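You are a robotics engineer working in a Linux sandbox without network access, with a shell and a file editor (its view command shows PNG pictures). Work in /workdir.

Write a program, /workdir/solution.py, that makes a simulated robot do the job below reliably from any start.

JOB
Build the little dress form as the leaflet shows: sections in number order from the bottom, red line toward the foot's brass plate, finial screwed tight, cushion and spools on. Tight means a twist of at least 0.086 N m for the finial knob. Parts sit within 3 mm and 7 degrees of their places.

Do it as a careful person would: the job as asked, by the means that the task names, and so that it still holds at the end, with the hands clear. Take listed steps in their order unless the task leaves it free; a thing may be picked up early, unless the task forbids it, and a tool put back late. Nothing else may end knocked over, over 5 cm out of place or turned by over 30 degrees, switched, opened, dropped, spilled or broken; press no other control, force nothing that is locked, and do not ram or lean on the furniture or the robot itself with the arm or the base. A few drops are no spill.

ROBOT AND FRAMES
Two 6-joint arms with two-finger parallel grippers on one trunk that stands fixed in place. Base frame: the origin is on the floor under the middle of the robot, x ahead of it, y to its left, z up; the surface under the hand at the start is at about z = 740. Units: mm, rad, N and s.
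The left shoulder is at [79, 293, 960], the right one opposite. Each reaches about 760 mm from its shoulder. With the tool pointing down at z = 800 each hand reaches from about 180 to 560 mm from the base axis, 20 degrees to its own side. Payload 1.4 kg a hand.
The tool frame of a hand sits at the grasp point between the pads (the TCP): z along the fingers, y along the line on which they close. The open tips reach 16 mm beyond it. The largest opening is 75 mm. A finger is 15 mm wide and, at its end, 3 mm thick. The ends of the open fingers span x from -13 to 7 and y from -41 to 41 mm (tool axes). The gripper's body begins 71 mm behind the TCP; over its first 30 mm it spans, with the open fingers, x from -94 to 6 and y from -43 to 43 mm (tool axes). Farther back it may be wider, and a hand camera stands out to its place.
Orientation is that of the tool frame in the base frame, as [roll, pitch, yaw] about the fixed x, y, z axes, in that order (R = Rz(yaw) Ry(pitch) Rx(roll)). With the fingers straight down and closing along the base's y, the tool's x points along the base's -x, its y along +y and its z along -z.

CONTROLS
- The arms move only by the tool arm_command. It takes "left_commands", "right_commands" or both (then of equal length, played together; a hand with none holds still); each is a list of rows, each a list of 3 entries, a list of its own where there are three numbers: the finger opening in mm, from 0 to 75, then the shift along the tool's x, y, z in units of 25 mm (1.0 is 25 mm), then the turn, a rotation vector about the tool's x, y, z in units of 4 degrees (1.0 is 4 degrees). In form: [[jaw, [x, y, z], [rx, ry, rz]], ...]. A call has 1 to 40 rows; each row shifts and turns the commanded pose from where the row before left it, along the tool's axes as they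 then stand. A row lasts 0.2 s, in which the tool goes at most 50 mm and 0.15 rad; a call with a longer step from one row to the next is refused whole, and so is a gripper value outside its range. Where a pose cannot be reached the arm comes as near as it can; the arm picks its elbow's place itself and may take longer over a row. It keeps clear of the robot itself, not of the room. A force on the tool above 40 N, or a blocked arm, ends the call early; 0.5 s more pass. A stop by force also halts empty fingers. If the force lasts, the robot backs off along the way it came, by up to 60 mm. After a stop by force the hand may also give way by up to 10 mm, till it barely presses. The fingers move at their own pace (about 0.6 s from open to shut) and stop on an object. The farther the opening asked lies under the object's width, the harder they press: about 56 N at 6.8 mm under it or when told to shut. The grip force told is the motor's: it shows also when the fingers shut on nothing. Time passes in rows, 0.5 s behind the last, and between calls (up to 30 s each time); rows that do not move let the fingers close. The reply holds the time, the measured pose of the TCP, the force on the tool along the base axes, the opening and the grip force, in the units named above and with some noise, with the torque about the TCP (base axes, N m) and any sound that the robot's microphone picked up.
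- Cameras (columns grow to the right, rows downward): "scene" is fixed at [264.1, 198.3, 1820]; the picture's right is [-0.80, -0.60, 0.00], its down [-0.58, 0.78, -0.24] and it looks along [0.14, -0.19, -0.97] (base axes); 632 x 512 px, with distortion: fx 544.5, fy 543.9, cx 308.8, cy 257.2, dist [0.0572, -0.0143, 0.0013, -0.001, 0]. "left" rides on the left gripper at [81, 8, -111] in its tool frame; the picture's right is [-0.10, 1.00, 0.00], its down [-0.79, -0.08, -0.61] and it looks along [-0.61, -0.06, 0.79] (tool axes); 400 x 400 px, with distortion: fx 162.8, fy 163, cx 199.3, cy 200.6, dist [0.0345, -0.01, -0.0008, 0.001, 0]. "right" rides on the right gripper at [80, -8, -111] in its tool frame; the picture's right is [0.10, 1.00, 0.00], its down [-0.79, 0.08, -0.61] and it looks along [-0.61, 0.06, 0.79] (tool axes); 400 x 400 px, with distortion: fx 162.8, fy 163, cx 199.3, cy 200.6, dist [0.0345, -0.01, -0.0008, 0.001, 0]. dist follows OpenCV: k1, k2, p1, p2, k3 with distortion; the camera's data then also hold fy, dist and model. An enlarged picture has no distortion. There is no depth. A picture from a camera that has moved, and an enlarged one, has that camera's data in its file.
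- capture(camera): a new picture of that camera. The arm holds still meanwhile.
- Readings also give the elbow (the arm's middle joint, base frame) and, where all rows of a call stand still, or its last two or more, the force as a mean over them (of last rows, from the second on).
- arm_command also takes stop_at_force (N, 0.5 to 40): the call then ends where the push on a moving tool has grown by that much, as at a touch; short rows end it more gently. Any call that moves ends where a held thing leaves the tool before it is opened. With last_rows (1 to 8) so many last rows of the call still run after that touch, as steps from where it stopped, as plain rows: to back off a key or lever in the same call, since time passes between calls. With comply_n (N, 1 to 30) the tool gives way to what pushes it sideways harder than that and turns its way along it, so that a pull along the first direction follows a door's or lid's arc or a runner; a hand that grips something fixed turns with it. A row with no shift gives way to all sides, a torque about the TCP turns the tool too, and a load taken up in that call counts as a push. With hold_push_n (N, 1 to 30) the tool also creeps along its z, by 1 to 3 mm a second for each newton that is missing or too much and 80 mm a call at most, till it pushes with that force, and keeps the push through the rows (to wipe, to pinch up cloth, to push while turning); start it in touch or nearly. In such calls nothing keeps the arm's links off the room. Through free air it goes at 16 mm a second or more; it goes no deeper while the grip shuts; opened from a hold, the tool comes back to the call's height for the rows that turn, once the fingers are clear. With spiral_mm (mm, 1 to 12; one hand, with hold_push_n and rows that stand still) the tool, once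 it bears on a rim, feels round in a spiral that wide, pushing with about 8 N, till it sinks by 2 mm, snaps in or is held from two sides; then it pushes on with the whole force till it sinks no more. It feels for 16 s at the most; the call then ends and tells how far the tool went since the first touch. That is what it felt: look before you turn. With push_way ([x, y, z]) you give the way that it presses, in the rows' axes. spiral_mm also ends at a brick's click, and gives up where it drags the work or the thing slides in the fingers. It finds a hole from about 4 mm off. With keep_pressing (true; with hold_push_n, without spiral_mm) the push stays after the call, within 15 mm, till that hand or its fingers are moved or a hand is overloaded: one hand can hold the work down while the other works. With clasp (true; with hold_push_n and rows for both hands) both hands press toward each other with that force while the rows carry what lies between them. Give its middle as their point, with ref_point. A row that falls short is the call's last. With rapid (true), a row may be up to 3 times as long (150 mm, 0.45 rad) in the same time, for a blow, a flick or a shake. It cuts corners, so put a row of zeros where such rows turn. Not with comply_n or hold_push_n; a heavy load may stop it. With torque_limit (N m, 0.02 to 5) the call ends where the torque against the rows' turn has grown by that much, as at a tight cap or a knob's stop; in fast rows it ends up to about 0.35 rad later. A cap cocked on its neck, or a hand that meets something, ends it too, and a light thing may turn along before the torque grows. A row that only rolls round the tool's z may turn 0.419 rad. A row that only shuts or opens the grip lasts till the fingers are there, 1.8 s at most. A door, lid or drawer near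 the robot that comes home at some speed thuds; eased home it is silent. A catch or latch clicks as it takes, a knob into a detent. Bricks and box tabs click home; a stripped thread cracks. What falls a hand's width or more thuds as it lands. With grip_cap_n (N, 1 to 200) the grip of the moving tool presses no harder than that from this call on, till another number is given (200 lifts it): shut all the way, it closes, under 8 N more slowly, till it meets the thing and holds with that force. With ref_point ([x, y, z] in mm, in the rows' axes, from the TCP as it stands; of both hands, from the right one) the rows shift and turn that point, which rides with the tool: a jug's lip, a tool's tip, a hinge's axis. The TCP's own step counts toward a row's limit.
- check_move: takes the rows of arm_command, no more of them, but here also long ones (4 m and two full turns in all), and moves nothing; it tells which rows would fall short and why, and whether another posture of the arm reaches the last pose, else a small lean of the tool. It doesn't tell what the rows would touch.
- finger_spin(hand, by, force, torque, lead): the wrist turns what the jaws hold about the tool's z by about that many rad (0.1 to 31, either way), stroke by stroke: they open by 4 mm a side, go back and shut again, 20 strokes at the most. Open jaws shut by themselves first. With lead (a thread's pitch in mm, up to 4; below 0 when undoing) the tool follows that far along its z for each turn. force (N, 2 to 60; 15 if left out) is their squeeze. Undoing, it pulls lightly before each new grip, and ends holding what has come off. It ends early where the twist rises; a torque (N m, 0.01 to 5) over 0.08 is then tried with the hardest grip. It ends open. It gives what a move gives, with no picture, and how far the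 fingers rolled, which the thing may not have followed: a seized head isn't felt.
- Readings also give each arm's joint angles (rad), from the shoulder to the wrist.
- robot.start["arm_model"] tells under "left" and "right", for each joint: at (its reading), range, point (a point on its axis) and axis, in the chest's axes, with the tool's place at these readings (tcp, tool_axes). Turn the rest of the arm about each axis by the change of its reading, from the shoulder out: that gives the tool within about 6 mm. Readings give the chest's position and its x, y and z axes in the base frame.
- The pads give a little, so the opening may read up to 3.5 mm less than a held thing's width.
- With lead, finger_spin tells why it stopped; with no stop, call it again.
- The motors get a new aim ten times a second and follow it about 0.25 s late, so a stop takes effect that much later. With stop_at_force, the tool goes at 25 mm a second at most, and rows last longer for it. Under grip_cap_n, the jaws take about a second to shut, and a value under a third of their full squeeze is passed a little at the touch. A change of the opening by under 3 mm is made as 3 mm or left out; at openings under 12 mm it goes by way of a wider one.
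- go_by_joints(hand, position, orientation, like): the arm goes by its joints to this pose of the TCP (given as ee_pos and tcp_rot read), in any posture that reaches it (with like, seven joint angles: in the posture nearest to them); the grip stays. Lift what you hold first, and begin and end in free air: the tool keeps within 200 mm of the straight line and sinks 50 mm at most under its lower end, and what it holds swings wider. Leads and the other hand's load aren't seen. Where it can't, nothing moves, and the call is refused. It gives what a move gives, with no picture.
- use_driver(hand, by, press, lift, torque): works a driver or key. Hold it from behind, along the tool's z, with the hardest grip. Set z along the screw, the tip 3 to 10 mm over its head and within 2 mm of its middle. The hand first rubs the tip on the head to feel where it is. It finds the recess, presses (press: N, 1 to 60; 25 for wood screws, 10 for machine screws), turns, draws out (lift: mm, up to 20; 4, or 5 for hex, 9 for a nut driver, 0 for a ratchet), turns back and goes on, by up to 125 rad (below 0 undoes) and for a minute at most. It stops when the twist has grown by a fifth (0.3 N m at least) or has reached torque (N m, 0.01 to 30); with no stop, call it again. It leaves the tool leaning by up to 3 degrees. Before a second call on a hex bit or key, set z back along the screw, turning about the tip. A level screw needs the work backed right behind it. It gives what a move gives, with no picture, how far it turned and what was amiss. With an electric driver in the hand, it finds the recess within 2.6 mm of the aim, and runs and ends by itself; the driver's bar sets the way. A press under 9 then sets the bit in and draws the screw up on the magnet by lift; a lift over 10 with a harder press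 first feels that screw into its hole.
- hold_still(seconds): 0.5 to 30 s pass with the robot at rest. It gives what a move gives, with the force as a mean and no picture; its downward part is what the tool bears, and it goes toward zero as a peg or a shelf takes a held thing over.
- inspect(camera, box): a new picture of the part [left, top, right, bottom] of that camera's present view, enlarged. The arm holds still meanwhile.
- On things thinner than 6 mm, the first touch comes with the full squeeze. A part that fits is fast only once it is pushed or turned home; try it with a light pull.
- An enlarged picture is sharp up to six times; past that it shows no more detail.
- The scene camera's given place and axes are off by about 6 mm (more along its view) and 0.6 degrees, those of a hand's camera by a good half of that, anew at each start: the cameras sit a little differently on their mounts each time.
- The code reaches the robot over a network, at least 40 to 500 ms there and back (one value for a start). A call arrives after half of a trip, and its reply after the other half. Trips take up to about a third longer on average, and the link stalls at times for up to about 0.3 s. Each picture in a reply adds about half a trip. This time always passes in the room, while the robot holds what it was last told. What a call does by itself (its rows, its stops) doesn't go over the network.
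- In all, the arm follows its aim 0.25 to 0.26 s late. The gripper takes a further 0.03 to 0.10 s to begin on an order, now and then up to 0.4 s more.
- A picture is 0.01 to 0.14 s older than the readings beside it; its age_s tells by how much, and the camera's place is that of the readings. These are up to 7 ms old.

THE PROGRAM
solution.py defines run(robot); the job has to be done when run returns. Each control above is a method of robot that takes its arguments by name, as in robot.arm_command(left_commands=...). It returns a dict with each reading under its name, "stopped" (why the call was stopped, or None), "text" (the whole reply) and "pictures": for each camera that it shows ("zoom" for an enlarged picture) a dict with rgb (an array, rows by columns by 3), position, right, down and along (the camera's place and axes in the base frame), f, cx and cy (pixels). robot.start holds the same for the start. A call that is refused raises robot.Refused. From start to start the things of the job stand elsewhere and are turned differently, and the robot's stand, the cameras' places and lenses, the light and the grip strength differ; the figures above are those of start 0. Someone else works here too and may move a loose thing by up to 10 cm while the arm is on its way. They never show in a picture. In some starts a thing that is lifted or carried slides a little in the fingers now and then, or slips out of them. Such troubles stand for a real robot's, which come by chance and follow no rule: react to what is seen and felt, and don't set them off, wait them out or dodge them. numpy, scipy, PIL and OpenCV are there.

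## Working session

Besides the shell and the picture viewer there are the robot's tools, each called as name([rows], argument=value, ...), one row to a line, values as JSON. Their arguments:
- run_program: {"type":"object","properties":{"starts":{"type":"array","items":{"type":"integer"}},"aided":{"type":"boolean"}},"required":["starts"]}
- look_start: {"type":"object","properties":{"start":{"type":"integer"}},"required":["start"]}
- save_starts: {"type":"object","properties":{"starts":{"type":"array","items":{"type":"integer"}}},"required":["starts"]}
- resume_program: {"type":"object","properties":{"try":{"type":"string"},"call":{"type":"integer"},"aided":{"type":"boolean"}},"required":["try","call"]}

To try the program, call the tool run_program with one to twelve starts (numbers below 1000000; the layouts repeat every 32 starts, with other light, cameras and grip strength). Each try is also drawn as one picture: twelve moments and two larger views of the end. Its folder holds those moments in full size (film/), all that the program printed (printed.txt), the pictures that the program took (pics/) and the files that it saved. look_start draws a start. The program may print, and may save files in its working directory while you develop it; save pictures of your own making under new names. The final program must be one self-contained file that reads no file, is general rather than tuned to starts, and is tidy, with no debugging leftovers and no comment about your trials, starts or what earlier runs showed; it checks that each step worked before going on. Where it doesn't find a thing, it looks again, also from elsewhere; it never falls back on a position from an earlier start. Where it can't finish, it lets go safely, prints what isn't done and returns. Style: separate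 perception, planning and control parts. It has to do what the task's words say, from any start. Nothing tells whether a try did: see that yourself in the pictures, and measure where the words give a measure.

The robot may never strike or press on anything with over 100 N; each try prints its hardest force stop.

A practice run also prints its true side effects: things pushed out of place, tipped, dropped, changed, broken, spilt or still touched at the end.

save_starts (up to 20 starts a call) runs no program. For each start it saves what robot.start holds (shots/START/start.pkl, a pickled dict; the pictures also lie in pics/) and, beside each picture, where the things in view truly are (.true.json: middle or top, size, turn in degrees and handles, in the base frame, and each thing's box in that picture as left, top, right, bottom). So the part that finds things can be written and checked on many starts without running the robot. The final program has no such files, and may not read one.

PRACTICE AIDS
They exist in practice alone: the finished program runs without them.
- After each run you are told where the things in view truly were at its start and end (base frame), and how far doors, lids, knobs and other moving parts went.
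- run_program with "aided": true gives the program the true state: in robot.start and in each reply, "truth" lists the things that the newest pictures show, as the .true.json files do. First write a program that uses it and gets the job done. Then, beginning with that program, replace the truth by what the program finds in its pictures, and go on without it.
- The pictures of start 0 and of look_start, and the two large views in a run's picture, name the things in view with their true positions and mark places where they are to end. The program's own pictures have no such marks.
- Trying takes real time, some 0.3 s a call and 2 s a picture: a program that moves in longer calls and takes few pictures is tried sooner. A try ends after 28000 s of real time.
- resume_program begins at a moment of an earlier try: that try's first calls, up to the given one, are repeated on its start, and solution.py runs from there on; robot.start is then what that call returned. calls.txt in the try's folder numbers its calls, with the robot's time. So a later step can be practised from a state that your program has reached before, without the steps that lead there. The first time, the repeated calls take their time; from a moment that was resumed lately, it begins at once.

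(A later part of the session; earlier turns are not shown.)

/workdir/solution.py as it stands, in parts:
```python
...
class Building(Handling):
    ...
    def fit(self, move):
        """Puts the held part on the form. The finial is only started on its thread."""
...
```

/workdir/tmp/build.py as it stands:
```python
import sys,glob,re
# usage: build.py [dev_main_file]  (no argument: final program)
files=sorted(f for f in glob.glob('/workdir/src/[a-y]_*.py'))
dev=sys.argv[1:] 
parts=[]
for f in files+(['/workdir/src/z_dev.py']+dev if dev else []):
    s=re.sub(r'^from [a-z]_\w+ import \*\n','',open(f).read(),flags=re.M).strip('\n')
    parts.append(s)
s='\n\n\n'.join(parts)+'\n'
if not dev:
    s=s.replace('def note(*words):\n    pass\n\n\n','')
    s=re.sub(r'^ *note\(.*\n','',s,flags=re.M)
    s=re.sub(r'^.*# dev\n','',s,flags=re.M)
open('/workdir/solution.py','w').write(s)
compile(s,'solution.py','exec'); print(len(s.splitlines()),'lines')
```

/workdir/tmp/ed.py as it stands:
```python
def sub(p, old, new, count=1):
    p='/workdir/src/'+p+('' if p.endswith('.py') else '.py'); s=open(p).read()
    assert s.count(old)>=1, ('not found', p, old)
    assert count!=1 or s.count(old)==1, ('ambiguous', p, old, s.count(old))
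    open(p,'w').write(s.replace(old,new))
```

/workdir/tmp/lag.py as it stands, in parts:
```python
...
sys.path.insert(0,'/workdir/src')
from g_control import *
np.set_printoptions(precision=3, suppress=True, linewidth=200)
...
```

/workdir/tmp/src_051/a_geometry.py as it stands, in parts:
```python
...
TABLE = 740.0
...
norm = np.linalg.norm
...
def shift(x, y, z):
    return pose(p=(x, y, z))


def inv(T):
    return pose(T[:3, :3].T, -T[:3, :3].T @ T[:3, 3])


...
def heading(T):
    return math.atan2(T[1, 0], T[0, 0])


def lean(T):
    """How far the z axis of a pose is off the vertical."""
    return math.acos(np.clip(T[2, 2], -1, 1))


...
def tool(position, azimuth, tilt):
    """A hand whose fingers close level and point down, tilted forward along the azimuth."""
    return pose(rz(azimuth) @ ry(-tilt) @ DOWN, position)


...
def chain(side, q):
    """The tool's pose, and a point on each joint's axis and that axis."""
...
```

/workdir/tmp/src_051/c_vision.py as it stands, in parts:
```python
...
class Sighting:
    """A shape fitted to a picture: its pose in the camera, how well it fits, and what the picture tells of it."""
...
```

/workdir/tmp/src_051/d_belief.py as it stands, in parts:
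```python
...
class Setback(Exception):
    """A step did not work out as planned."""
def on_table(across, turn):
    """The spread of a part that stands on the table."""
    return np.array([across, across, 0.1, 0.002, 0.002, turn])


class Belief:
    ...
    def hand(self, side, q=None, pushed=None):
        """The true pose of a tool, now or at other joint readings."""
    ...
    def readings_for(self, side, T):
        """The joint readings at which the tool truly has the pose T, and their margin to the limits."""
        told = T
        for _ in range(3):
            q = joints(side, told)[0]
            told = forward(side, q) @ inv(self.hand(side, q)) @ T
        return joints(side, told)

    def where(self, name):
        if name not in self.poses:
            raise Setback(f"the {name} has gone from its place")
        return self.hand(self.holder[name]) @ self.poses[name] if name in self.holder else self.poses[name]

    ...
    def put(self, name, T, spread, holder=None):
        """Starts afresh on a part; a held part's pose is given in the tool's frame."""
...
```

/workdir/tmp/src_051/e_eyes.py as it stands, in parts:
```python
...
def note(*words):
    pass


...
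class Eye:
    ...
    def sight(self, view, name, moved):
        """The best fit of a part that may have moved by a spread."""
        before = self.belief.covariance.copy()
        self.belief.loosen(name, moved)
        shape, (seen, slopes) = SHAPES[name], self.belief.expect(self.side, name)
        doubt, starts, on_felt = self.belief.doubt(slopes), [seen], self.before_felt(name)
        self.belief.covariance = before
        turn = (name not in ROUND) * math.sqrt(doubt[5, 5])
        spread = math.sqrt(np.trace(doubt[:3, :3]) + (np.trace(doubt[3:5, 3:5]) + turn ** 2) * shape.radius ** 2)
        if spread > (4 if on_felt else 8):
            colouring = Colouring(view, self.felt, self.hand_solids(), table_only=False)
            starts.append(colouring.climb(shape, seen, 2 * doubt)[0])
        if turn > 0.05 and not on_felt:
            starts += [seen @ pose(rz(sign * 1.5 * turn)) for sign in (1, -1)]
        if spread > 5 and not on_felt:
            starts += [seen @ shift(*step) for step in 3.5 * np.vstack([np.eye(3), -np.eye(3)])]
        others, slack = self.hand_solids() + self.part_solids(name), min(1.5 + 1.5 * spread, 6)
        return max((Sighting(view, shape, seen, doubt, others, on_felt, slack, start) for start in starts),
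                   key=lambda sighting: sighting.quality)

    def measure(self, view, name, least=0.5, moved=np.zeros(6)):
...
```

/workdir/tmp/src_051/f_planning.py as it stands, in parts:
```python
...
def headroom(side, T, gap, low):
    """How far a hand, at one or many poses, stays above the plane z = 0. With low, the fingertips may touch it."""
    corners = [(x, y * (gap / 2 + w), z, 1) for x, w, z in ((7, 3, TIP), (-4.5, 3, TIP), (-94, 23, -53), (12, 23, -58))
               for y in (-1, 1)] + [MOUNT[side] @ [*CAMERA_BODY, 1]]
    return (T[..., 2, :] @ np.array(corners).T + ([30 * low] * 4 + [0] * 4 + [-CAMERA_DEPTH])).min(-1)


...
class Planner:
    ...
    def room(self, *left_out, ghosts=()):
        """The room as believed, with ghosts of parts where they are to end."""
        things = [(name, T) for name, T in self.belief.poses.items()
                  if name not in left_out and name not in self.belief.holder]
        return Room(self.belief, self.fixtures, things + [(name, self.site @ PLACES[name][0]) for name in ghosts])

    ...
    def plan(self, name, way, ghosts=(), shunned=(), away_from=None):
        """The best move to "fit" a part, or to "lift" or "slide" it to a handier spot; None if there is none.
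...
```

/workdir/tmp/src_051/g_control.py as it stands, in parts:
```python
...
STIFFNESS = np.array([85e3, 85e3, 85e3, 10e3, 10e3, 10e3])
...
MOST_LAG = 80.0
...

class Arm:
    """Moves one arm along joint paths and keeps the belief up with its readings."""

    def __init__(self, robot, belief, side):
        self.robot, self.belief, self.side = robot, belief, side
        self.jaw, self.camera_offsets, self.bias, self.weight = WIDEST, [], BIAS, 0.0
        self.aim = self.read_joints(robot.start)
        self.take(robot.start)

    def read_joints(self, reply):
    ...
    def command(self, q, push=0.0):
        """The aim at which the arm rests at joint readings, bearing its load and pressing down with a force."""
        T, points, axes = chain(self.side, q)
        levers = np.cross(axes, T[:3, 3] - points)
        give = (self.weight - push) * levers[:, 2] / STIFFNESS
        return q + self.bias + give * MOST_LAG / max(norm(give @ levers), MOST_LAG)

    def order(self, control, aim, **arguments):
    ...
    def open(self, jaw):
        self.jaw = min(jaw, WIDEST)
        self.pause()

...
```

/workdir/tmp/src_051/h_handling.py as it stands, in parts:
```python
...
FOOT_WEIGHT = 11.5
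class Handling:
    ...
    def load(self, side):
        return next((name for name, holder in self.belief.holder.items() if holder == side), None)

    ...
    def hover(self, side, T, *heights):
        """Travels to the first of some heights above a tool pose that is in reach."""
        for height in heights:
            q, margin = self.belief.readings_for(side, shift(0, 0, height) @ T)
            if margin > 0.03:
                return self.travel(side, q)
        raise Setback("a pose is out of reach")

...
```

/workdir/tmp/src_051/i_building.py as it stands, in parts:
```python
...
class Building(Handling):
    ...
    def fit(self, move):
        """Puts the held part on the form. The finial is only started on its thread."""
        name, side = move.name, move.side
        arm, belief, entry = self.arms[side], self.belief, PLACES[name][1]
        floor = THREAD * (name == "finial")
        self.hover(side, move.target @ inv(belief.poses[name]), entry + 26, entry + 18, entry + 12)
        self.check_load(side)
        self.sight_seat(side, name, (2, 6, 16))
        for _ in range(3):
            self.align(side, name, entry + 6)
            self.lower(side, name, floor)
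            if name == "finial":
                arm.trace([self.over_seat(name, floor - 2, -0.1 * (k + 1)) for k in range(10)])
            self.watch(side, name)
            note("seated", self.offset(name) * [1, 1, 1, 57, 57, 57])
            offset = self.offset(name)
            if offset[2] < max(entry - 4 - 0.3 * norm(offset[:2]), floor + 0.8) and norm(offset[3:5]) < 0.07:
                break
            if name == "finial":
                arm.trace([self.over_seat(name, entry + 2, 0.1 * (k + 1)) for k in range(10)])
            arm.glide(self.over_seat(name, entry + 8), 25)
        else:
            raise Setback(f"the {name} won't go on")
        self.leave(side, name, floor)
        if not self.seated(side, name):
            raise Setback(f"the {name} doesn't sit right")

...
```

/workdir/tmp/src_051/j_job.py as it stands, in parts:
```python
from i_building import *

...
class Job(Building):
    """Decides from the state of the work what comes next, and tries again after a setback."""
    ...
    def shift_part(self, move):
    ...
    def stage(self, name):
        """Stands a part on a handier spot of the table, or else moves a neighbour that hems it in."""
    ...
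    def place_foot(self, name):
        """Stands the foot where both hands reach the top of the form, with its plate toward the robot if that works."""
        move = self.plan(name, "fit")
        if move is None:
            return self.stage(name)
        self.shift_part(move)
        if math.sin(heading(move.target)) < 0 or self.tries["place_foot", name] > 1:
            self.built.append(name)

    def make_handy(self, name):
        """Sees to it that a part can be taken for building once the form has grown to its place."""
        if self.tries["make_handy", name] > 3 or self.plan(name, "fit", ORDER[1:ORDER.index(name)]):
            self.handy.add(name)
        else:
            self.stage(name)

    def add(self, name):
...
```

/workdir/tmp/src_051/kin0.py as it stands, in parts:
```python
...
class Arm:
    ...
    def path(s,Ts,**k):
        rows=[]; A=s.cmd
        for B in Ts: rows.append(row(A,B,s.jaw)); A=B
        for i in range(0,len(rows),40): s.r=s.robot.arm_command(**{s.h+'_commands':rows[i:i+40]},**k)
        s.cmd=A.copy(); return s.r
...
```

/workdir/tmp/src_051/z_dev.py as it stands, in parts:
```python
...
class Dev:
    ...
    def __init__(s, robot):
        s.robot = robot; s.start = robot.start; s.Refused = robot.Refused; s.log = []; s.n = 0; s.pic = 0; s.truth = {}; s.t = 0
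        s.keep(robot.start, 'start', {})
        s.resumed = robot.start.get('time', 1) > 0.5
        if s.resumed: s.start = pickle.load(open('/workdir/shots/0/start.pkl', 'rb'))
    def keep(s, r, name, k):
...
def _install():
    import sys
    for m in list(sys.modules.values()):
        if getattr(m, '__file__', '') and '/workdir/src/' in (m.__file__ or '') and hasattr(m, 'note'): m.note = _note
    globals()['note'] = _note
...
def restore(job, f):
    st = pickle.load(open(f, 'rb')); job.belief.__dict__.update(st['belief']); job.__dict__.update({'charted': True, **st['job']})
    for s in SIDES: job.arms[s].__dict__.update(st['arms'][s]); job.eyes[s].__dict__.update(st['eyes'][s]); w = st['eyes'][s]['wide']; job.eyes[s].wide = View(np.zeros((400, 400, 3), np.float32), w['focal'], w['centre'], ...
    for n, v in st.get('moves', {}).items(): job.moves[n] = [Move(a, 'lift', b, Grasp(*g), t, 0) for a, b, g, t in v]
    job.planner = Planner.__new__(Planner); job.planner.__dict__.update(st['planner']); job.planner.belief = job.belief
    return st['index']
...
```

```bash
cd /workdir; sed -n 90,135p src/z_dev.py | cut -c1-220; cat tmp/ctx.py | head -30; ls runs/051_start474 runs/048_start399 | tr '\n' ' '; sed -n 284,363p src/f_planning.py | cut -c1-140
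```

```text
        for a in state['arms'].values(): a.pop('belief'); a.pop('robot')
        pickle.dump(state, open('ck_%04d_%s.pkl' % (r.n, tag.replace(' ', '')), 'wb'))
    finally:
        attach(job, r)
        for s, e in job.eyes.items(): e.records = recs[s]
def restore(job, f):
    st = pickle.load(open(f, 'rb')); job.belief.__dict__.update(st['belief']); job.__dict__.update({'charted': True, **st['job']})
    for s in SIDES: job.arms[s].__dict__.update(st['arms'][s]); job.eyes[s].__dict__.update(st['eyes'][s]); w = st['eyes'][s]['wide']; job.eyes[s].wide = View(np.zeros((400, 400, 3), np.float32), w['focal'], w['centre'],
    for n, v in st.get('moves', {}).items(): job.moves[n] = [Move(a, 'lift', b, Grasp(*g), t, 0) for a, b, g, t in v]
    job.planner = Planner.__new__(Planner); job.planner.__dict__.update(st['planner']); job.planner.belief = job.belief
    return st['index']
def tell(r):
    d = {t['name'][:6]: t for t in getattr(r, 'last_truth', [])}
    s = 'TRUTH ' + ' '.join('%s' % int(d[n]['yaw']) if n in d else '.' for n in ['iron f','turned','hem bo','hem se','hip se','seat s','belly ','waist ','rib se','bust s','should','neck p','finial'])
    if 'finial' in d and 'should' in d: s += ' rel %d ' % ((d['finial']['yaw'] - d['should']['yaw'] + 180) % 360 - 180)
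    return s + [[int(v) for v in d[n]['centre']] for n in ('iron f', 'should', 'finial') if n in d].__repr__()
def run_all(job, r):
    def checkpointed():
        step = Job.next_step(job)
        if step and (step[0].__name__ != 'make_handy' or not job.handy):
            del job.next_step, job.form_twist
            save(job, r, step[0].__name__ + '_' + step[1], 0)
            job.next_step, job.form_twist = checkpointed, twisted
        return step
    def twisted(side):
        t = Job.form_twist(job, side)
        if r.truth: note(tell(r))
        return t
    if r.resumed:
        f = open('/workdir/tmp/resume_%s.txt' % re.search(r'start(\d+)', os.getcwd()).group(1)).read().strip(); restore(job, f); r.n = int(f.split('ck_')[1][:4]); note('RESUMED', f); job.tries.clear()
    else:
        job.survey()
        if r.truth: compare(job, list(r.truth.values()))
    job.next_step, job.form_twist = checkpointed, twisted
    job.attempt(job.work); job.withdraw(); job.report(); note('END', job.built[-1:], job.tight, job.straight)
import sys,re,glob
# ctx.py run/start pattern before after [nth...]
f=glob.glob('/workdir/runs/'+sys.argv[1].replace('/','_start'))[0]+'/log.txt'; L=[l.rstrip() for l in open(f) if 'TRUTH' not in l]
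hits=[i for i,l in enumerate(L) if re.search(sys.argv[2],l)]
for n in map(int,sys.argv[5:] or [0]):
    i=hits[n]
    for l in L[max(0,i-int(sys.argv[3])):i+int(sys.argv[4])+1]: print(re.sub(r' +',' ',l)[:170])
    print('--')
runs/048_start399: calls.txt ck_0137_stage_hemboard.pkl ck_0154_stage_hemboard.pkl ck_0171_stage_hemboard.pkl ck_0191_stage_section2.pkl ck_0212_place_foot_foot.pkl ck_0233_find_foot.pkl ck_0237_place_foot_foot.pkl ck_0266_make_handy_section5.pkl ck_0310_add_bluespool.pkl ck_0341_add_cushion.pkl ck_0371_add_yellowspool.pkl ck_0405_add_pole.pkl ck_0433_add_hemboard.pkl ck_0458_add_section1.pkl ck_0483_add_section2.pkl ck_0511_add_section3.pkl ck_0539_add_section4.pkl ck_0566_add_section5.pkl ck_0593_add_section6.pkl ck_0618_add_section7.pkl ck_0638_add_section7.pkl ck_0664_add_shoulder.pkl ck_0691_add_neck.pkl ck_0720_add_finial.pkl ck_0746_fasten_finial.pkl ck_0993_finish_finial.pkl film film.png log.pkl log.txt log_marks.pkl pics printed.txt solution.py  runs/051_start474: calls.txt ck_0133_stage_hemboard.pkl ck_0153_stage_hemboard.pkl ck_0175_stage_section2.pkl ck_0198_place_foot_foot.pkl ck_0223_find_foot.pkl ck_0227_place_foot_foot.pkl ck_0250_place_foot_foot.pkl ck_0284_place_foot_foot.pkl ck_0314_make_handy_yellowspool.pkl ck_0368_add_bluespool.pkl ck_0395_add_cushion.pkl ck_0427_add_yellowspool.pkl ck_0456_add_pole.pkl ck_0480_add_pole.pkl ck_0508_add_hemboard.pkl ck_0532_add_section1.pkl ck_0564_add_section2.pkl ck_0570_add_section2.pkl ck_0596_add_section3.pkl ck_0624_add_section4.pkl ck_0654_add_section5.pkl ck_0694_add_section6.pkl ck_0721_add_section7.pkl ck_0760_add_shoulder.pkl ck_0791_add_neck.pkl ck_0820_add_finial.pkl ck_0845_fasten_finial.pkl ck_1074_finish_finial.pkl film film.png log.pkl log.txt log_marks.pkl pics printed.txt solution.py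         return sorted((other for other in gaps if gaps[other] < SHAPES[name].radius + 45), key=gaps.get)

    def places_on_form(self, name):
        """The poses, all alike, in which a part may end."""
        if name == "foot":
            return [(standing(*self.site[:2, 3], -math.pi / 2), 0.0), (standing(*self.site[:2, 3], math.pi / 2), 8.0)]
        turns = 24 if name in ROUND else 4 if name == "pole" else 1
        return [(self.site @ PLACES[name][0] @ pose(rz(math.tau * k / turns)), 0.0) for k in range(turns)]

    def places_inward(self, name, side):
        """Poses nearer to a shoulder to which a part can be slid without meeting anything."""
        shape, now = SHAPES[name], self.belief.where(name)
        inward = (SHOULDER[side] - now[:3, 3]) * [1, 1, 0]
        others, places = cKDTree(self.room(name).points[:, :2]), []
        for length, swing in itertools.product((90, 60, 35), (0, 0.35, -0.35, 0.7, -0.7)):
            step = rz(swing) @ inward * length / norm(inward)
            swept = np.vstack([carry(now, shape.vertices) + step * share for share in np.linspace(0.2, 1, 9)])
            if norm(inward) > 540 and others.query(swept[:, :2])[0].min() > 10 and self.elbow_room(swept).min() > 5:
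                places.append((shift(*step) @ now, abs(swing) + 60 / length))
        return places

    def places_on_table(self, name, side, away_from=None, radius=None):
        """Free spots near a part or at a radius from the shoulder, and turns there, that suit building with it."""
        shape, now = SHAPES[name], self.belief.where(name)
        spots = MAP_POINTS[::8, ::8].reshape(-1, 3)
        away = spots - SHOULDER[side]
        distance, bearing = norm(away[:, :2], axis=1), np.arctan2(away[:, 1], away[:, 0])
        others = self.room(name, ghosts=["foot"]).points
        others = cKDTree(others[others[:, 2] < TABLE + 60, :2])
        space = np.minimum(others.query(spots[:, :2], distance_upper_bound=200)[0], self.elbow_room(spots))
        space -= shape.size / 2 if lean(now) > 0.5 else shape.radius
        unhandy = abs(distance - radius) / 50 if radius else abs(distance - 380) / 200
        costs = (norm(spots - now[:3, 3], axis=1) / 250 + 45 / np.clip(space, 1, 60) + unhandy
                 + np.maximum(260 - norm(spots - self.site[:3, 3], axis=1), 0) / 25)
        if away_from:
            costs[norm(spots - self.belief.where(away_from)[:3, 3], axis=1) < 230] = math.inf
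        costs[(space < 18) | (distance < 230) | (distance > 540) | (abs(bearing) > 0.8)] = math.inf
        building = SIDES[side] * math.pi / 2 + heading(self.site)
        places = []
        for _ in range(10):
            best = costs.argmin()
            if costs[best] == math.inf:
                break
            for turn in np.arange(-9, 9) * math.pi / 9:
                awkward = 0 if name in ROUND or name == "pole" else min(abs(turn) ** 3 / 3, 4)
                places.append((standing(*spots[best, :2], bearing[best] + turn - building), costs[best] + awkward))
            costs[norm(spots - spots[best], axis=1) < 50] = math.inf
        return places

    def places_leaning(self, name, side):
        """Ways to put down a part that isn't upright. Best are those from which it drops onto its underside.

        Next best is to leave it on its side the other way round: near with its top outward, or far with it inward.
        """
        shape, now, places = SHAPES[name], self.belief.where(name), []
        sense = 1 if now[:2, 2] @ (now[:3, 3] - SHOULDER[side])[:2] < 0 else -1
        spots = [(spot, cost, (spot[:3, 3] - SHOULDER[side])[:2])
                 for radius in (270, 440) for spot, cost in self.places_on_table(name, side, radius=radius)[:72]]
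        for azimuth in math.atan2(now[2, 1], now[2, 0]) + AZIMUTHS[::2 if lean(now) > 2.6 else 24]:
            for slant in (0.0, 0.25, 0.5, 0.75, 1.0, 1.15, 1.3, 1.5, 1.75, lean(now)):
                rest = shape.resting(ry(-slant) @ rz(-azimuth))
                end = slant and shape.topples(azimuth, slant + 0.1)
                for spot, cost, outward in spots:
                    awkward = sense * (3 * spot[:2, 0] @ outward / norm(outward) + (norm(outward) - 355) / 50)
                    lying = 20 + 3 * abs(end - 1.4) + 10 * (end > lean(now) - 1) + awkward
                    places.append((spot @ rest, 0.3 * cost + (lying if end else 5 * slant)))
        return places

    def choices(self, name, way, side, away_from):
        """The grasps, and the targets with their costs, for a way of moving a part."""
        if way == "fit":
            return grasps_of(name, side, True), self.places_on_form(name)
        if self.belief.fallen(name):
            targets = self.places_leaning(name, side) if way == "lift" else []
            return grasps_when_fallen(name, side, self.belief.where(name)), targets
        if way == "slide":
            grasps = grasps_of(name, side, False) if name == "foot" else hooks_of_cushion() if name == "cushion" else []
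            return grasps, self.places_inward(name, side) if grasps else []
        return grasps_of(name, side, False), [] if name == "foot" else self.places_on_table(name, side, away_from)
```

```bash
cd /workdir/tmp && cat > ed53.py <<'E'
from ed import sub
sub('g_control','''class Arm:
''','''def sag(side, q, weight):
    """How far each joint gives under a weight in the hand, and how far that shifts the tool."""
    T, points, axes = chain(side, q)
    levers = np.cross(axes, T[:3, 3] - points)
    give = weight * levers[:, 2] / STIFFNESS
    return give, norm(give @ levers)


class Arm:
''')
sub('g_control','''        T, points, axes = chain(self.side, q)
        levers = np.cross(axes, T[:3, 3] - points)
        give = (self.weight - push) * levers[:, 2] / STIFFNESS
        return q + self.bias + give * MOST_LAG / max(norm(give @ levers), MOST_LAG)
''','''        give, lag = sag(self.side, q, self.weight - push)
        return q + self.bias + give * MOST_LAG / max(lag, MOST_LAG)
''')
sub('j_job','''        """Stands the foot where both hands reach the top of the form, with its plate toward the robot if that works."""
        move = self.plan(name, "fit")
        if move is None:
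            return self.stage(name)
        self.shift_part(move)
        if math.sin(heading(move.target)) < 0 or self.tries["place_foot", name] > 1:
            self.built.append(name)
''','''        """Stands the foot where both hands reach the top of the form, with its plate toward the robot if that works.

        Where its weight is all but too much for the stretched arm, it is drawn nearer first.
        """
        move = self.plan(name, "fit")
        if move is None:
            return self.stage(name)
        q = self.belief.readings_for(move.side, self.belief.where(name) @ move.grasp.hand)[0]
        note("sag", sag(move.side, q, FOOT_WEIGHT)[1])
        if sag(move.side, q, FOOT_WEIGHT)[1] > MOST_LAG - 10 and len(self.moves[name]) % 2 == 0:
            move = self.plan(name, "slide") or move
        self.shift_part(move)
        if move.way == "fit" and (math.sin(heading(move.target)) < 0 or self.tries["place_foot", name] > 1):
            self.built.append(name)
''')
sub('f_planning','''        others, places = cKDTree(self.room(name).points[:, :2]), []
''','''        if norm(inward) < (490 if name == "foot" else 540):
            return []
        others, places = cKDTree(self.room(name).points[:, :2]), []
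''')
sub('f_planning','if norm(inward) > 540 and others.query','if others.query')
sub('e_eyes','''        return max((Sighting(view, shape, seen, doubt, others, on_felt, slack, start) for start in starts),
                   key=lambda sighting: sighting.quality)
''','''        sightings = [Sighting(view, shape, seen, doubt, others, on_felt, slack, start) for start in starts]
        for sighting in sightings:
            # The cushion has the same outline from below as from above, so a far tilted fit may be its mirror image.
            if name == "cushion" and lean(inv(seen) @ sighting.pose) > 0.3:
                sighting.quality = 0.0
        return max(sightings, key=lambda sighting: sighting.quality)
''')
sub('i_building','''        self.hover(side, move.target @ inv(belief.poses[name]), entry + 26, entry + 18, entry + 12)
''','''        hand = move.target @ inv(belief.poses[name])
        if headroom(side, shift(0, 0, -TABLE) @ hand, arm.gap, low=True) < -2:
            raise Setback(f"the {name} has turned so far in the fingers that the hand would meet the table")
        self.hover(side, hand, entry + 26, entry + 18, entry + 12)
''')
E
python3 ed53.py && cat > t53.py <<'E'
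import sys,glob,pickle,time
sys.path.insert(0,'/workdir/src')
from z_dev import *
class R:
    start=pickle.load(open('/workdir/shots/0/start.pkl','rb')); Refused=Exception
seen=set()
for run in sorted(glob.glob('/workdir/runs/05[01]_*')+glob.glob('/workdir/runs/04[4-8]_*'),reverse=True):
    lay=int(run.split('start')[1])%32
    fs=sorted(glob.glob(run+'/ck_*place_foot*'))
    if not fs or (lay in seen and lay not in (15,26)): continue
    seen.add(lay)
    job=Job(R)
    try: restore(job,fs[0])
    except Exception as e: print(run,e); continue
    m=job.plan('foot','fit')
    if m is None: print(lay,'no fit'); continue
    q=job.belief.readings_for(m.side,job.belief.where('foot')@m.grasp.hand)[0]; s=sag(m.side,q,FOOT_WEIGHT)[1]
    out=''
    if s>70:
        t=job.plan('foot','slide')
        if t:
            out='slide %s %s tilt %.0f'%(t.side,(t.target[:2,3]-job.belief.where('foot')[:2,3]).round(),np.degrees(np.arccos(-t.grasp.hand[2,2])))
            job.belief.put('foot',t.target,on_table(1,0.02)); m2=job.plan('foot','fit')
            out+=' then '+(m2 and 'sag %.0f yaw %.0f'%(sag(m2.side,job.belief.readings_for(m2.side,t.target@m2.grasp.hand)[0],FOOT_WEIGHT)[1],np.degrees(heading(m2.target))) or 'none')
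        else: out='no slide'
    print(lay,run[14:],m.side,'sag %.0f yaw %.0f'%(s,np.degrees(heading(m.target))),out,flush=True)
E
grep -n "^def lean" -A3 ../src/a_geometry.py; timeout 200 python3 t53.py
```

```text
89:def lean(T):
90-    """How far the z axis of a pose is off the vertical."""
91-    return math.acos(np.clip(T[2, 2], -1, 1))
92-
30 051_start478 right sag 68 yaw -90 
29 051_start477 right sag 56 yaw -90 
28 051_start476 left sag 60 yaw -90 
26 051_start474 right sag 72 yaw -90 slide right [-55. -23.] tilt 22 then sag 64 yaw -90
23 051_start471 left sag 48 yaw -90 
21 051_start469 right sag 64 yaw -90 
19 051_start467 right sag 54 yaw -90 
14 051_start462 right sag 64 yaw -90 
10 051_start458 right sag 54 yaw -90 
9 051_start457 right sag 76 yaw -90 slide left [-79.  44.] tilt 22 then sag 70 yaw -90
3 051_start451 right sag 47 yaw -90 
2 051_start450 left sag 59 yaw -90 
26 048_start410 right sag 73 yaw -90 slide right [-56. -23.] tilt 22 then sag 65 yaw -90
24 048_start408 left sag 53 yaw -90 
22 048_start406 right sag 52 yaw -90 
20 048_start404 left sag 55 yaw -90 
15 048_start399 right sag 74 yaw -90 slide left [-74.  51.] tilt 28 then sag 63 yaw -90
7 no fit
4 048_start388 right sag 54 yaw -90 
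1 048_start385 right sag 73 yaw -90 slide right [-73. -52.] tilt 28 then sag 54 yaw -90
0 048_start384 left sag 63 yaw -90 
13 047_start365 left sag 54 yaw -90 
11 047_start363 right sag 69 yaw -90 
8 047_start360 right sag 52 yaw -90 
6 047_start358 left sag 52 yaw -90 
27 047_start347 right sag 50 yaw -90 
26 047_start346 right sag 73 yaw -90 slide right [-55. -23.] tilt 22 then sag 65 yaw -90
25 047_start345 right sag 58 yaw -90 
18 045_start338 right sag 49 yaw -90 
17 045_start337 left sag 48 yaw -90 
16 045_start336 left sag 50 yaw -90 
12 045_start332 left sag 56 yaw -90 
5 045_start325 right sag 59 yaw -90 
15 044_start239 right sag 74 yaw -90 slide left [-74.  51.] tilt 28 then sag 63 yaw -90
```

```bash
cd /workdir && cp -r src tmp/src_053 && python3 tmp/build.py && python3 tmp/lint.py | tail -2 && python3 -m py_compile solution.py && cp solution.py tmp/final_053.py && diff tmp/final_052.py solution.py
```

```text
2617 lines
never used ['falls_of', 'outline', 'plate', 'run', 'scatter', 'section_shape', 'share']
long lines []
997,998c997,1002
<         return max((Sighting(view, shape, seen, doubt, others, on_felt, slack, start) for start in starts),
<                    key=lambda sighting: sighting.quality)
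---
>         sightings = [Sighting(view, shape, seen, doubt, others, on_felt, slack, start) for start in starts]
>         for sighting in sightings:
>             # The cushion has the same outline from below as from above, so a far tilted fit may be its mirror image.
>             if name == "cushion" and lean(inv(seen) @ sighting.pose) > 0.3:
>                 sighting.quality = 0.0
>         return max(sightings, key=lambda sighting: sighting.quality)
1550a1555,1556
>         if norm(inward) < (490 if name == "foot" else 540):
>             return []
1555c1561
<             if norm(inward) > 540 and others.query(swept[:, :2])[0].min() > 10 and self.elbow_room(swept).min() > 5:
---
>             if others.query(swept[:, :2])[0].min() > 10 and self.elbow_room(swept).min() > 5:
1734a1741,1748
> def sag(side, q, weight):
>     """How far each joint gives under a weight in the hand, and how far that shifts the tool."""
>     T, points, axes = chain(side, q)
>     levers = np.cross(axes, T[:3, 3] - points)
>     give = weight * levers[:, 2] / STIFFNESS
>     return give, norm(give @ levers)
> 
> 
1768,1771c1782,1783
<         T, points, axes = chain(self.side, q)
<         levers = np.cross(axes, T[:3, 3] - points)
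<         give = (self.weight - push) * levers[:, 2] / STIFFNESS
<         return q + self.bias + give * MOST_LAG / max(norm(give @ levers), MOST_LAG)
---
>         give, lag = sag(self.side, q, self.weight - push)
>         return q + self.bias + give * MOST_LAG / max(lag, MOST_LAG)
2260c2272,2275
<         self.hover(side, move.target @ inv(belief.poses[name]), entry + 26, entry + 18, entry + 12)
---
>         hand = move.target @ inv(belief.poses[name])
>         if headroom(side, shift(0, 0, -TABLE) @ hand, arm.gap, low=True) < -2:
>             raise Setback(f"the {name} has turned so far in the fingers that the hand would meet the table")
>         self.hover(side, hand, entry + 26, entry + 18, entry + 12)
2494c2509,2512
<         """Stands the foot where both hands reach the top of the form, with its plate toward the robot if that works."""
---
>         """Stands the foot where both hands reach the top of the form, with its plate toward the robot if that works.
> 
>         Where its weight is all but too much for the stretched arm, it is drawn nearer first.
>         """
2497a2516,2518
>         q = self.belief.readings_for(move.side, self.belief.where(name) @ move.grasp.hand)[0]
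>         if sag(move.side, q, FOOT_WEIGHT)[1] > MOST_LAG - 10 and len(self.moves[name]) % 2 == 0:
>             move = self.plan(name, "slide") or move
2499c2520
<         if math.sin(heading(move.target)) < 0 or self.tries["place_foot", name] > 1:
---
>         if move.way == "fit" and (math.sin(heading(move.target)) < 0 or self.tries["place_foot", name] > 1):
```

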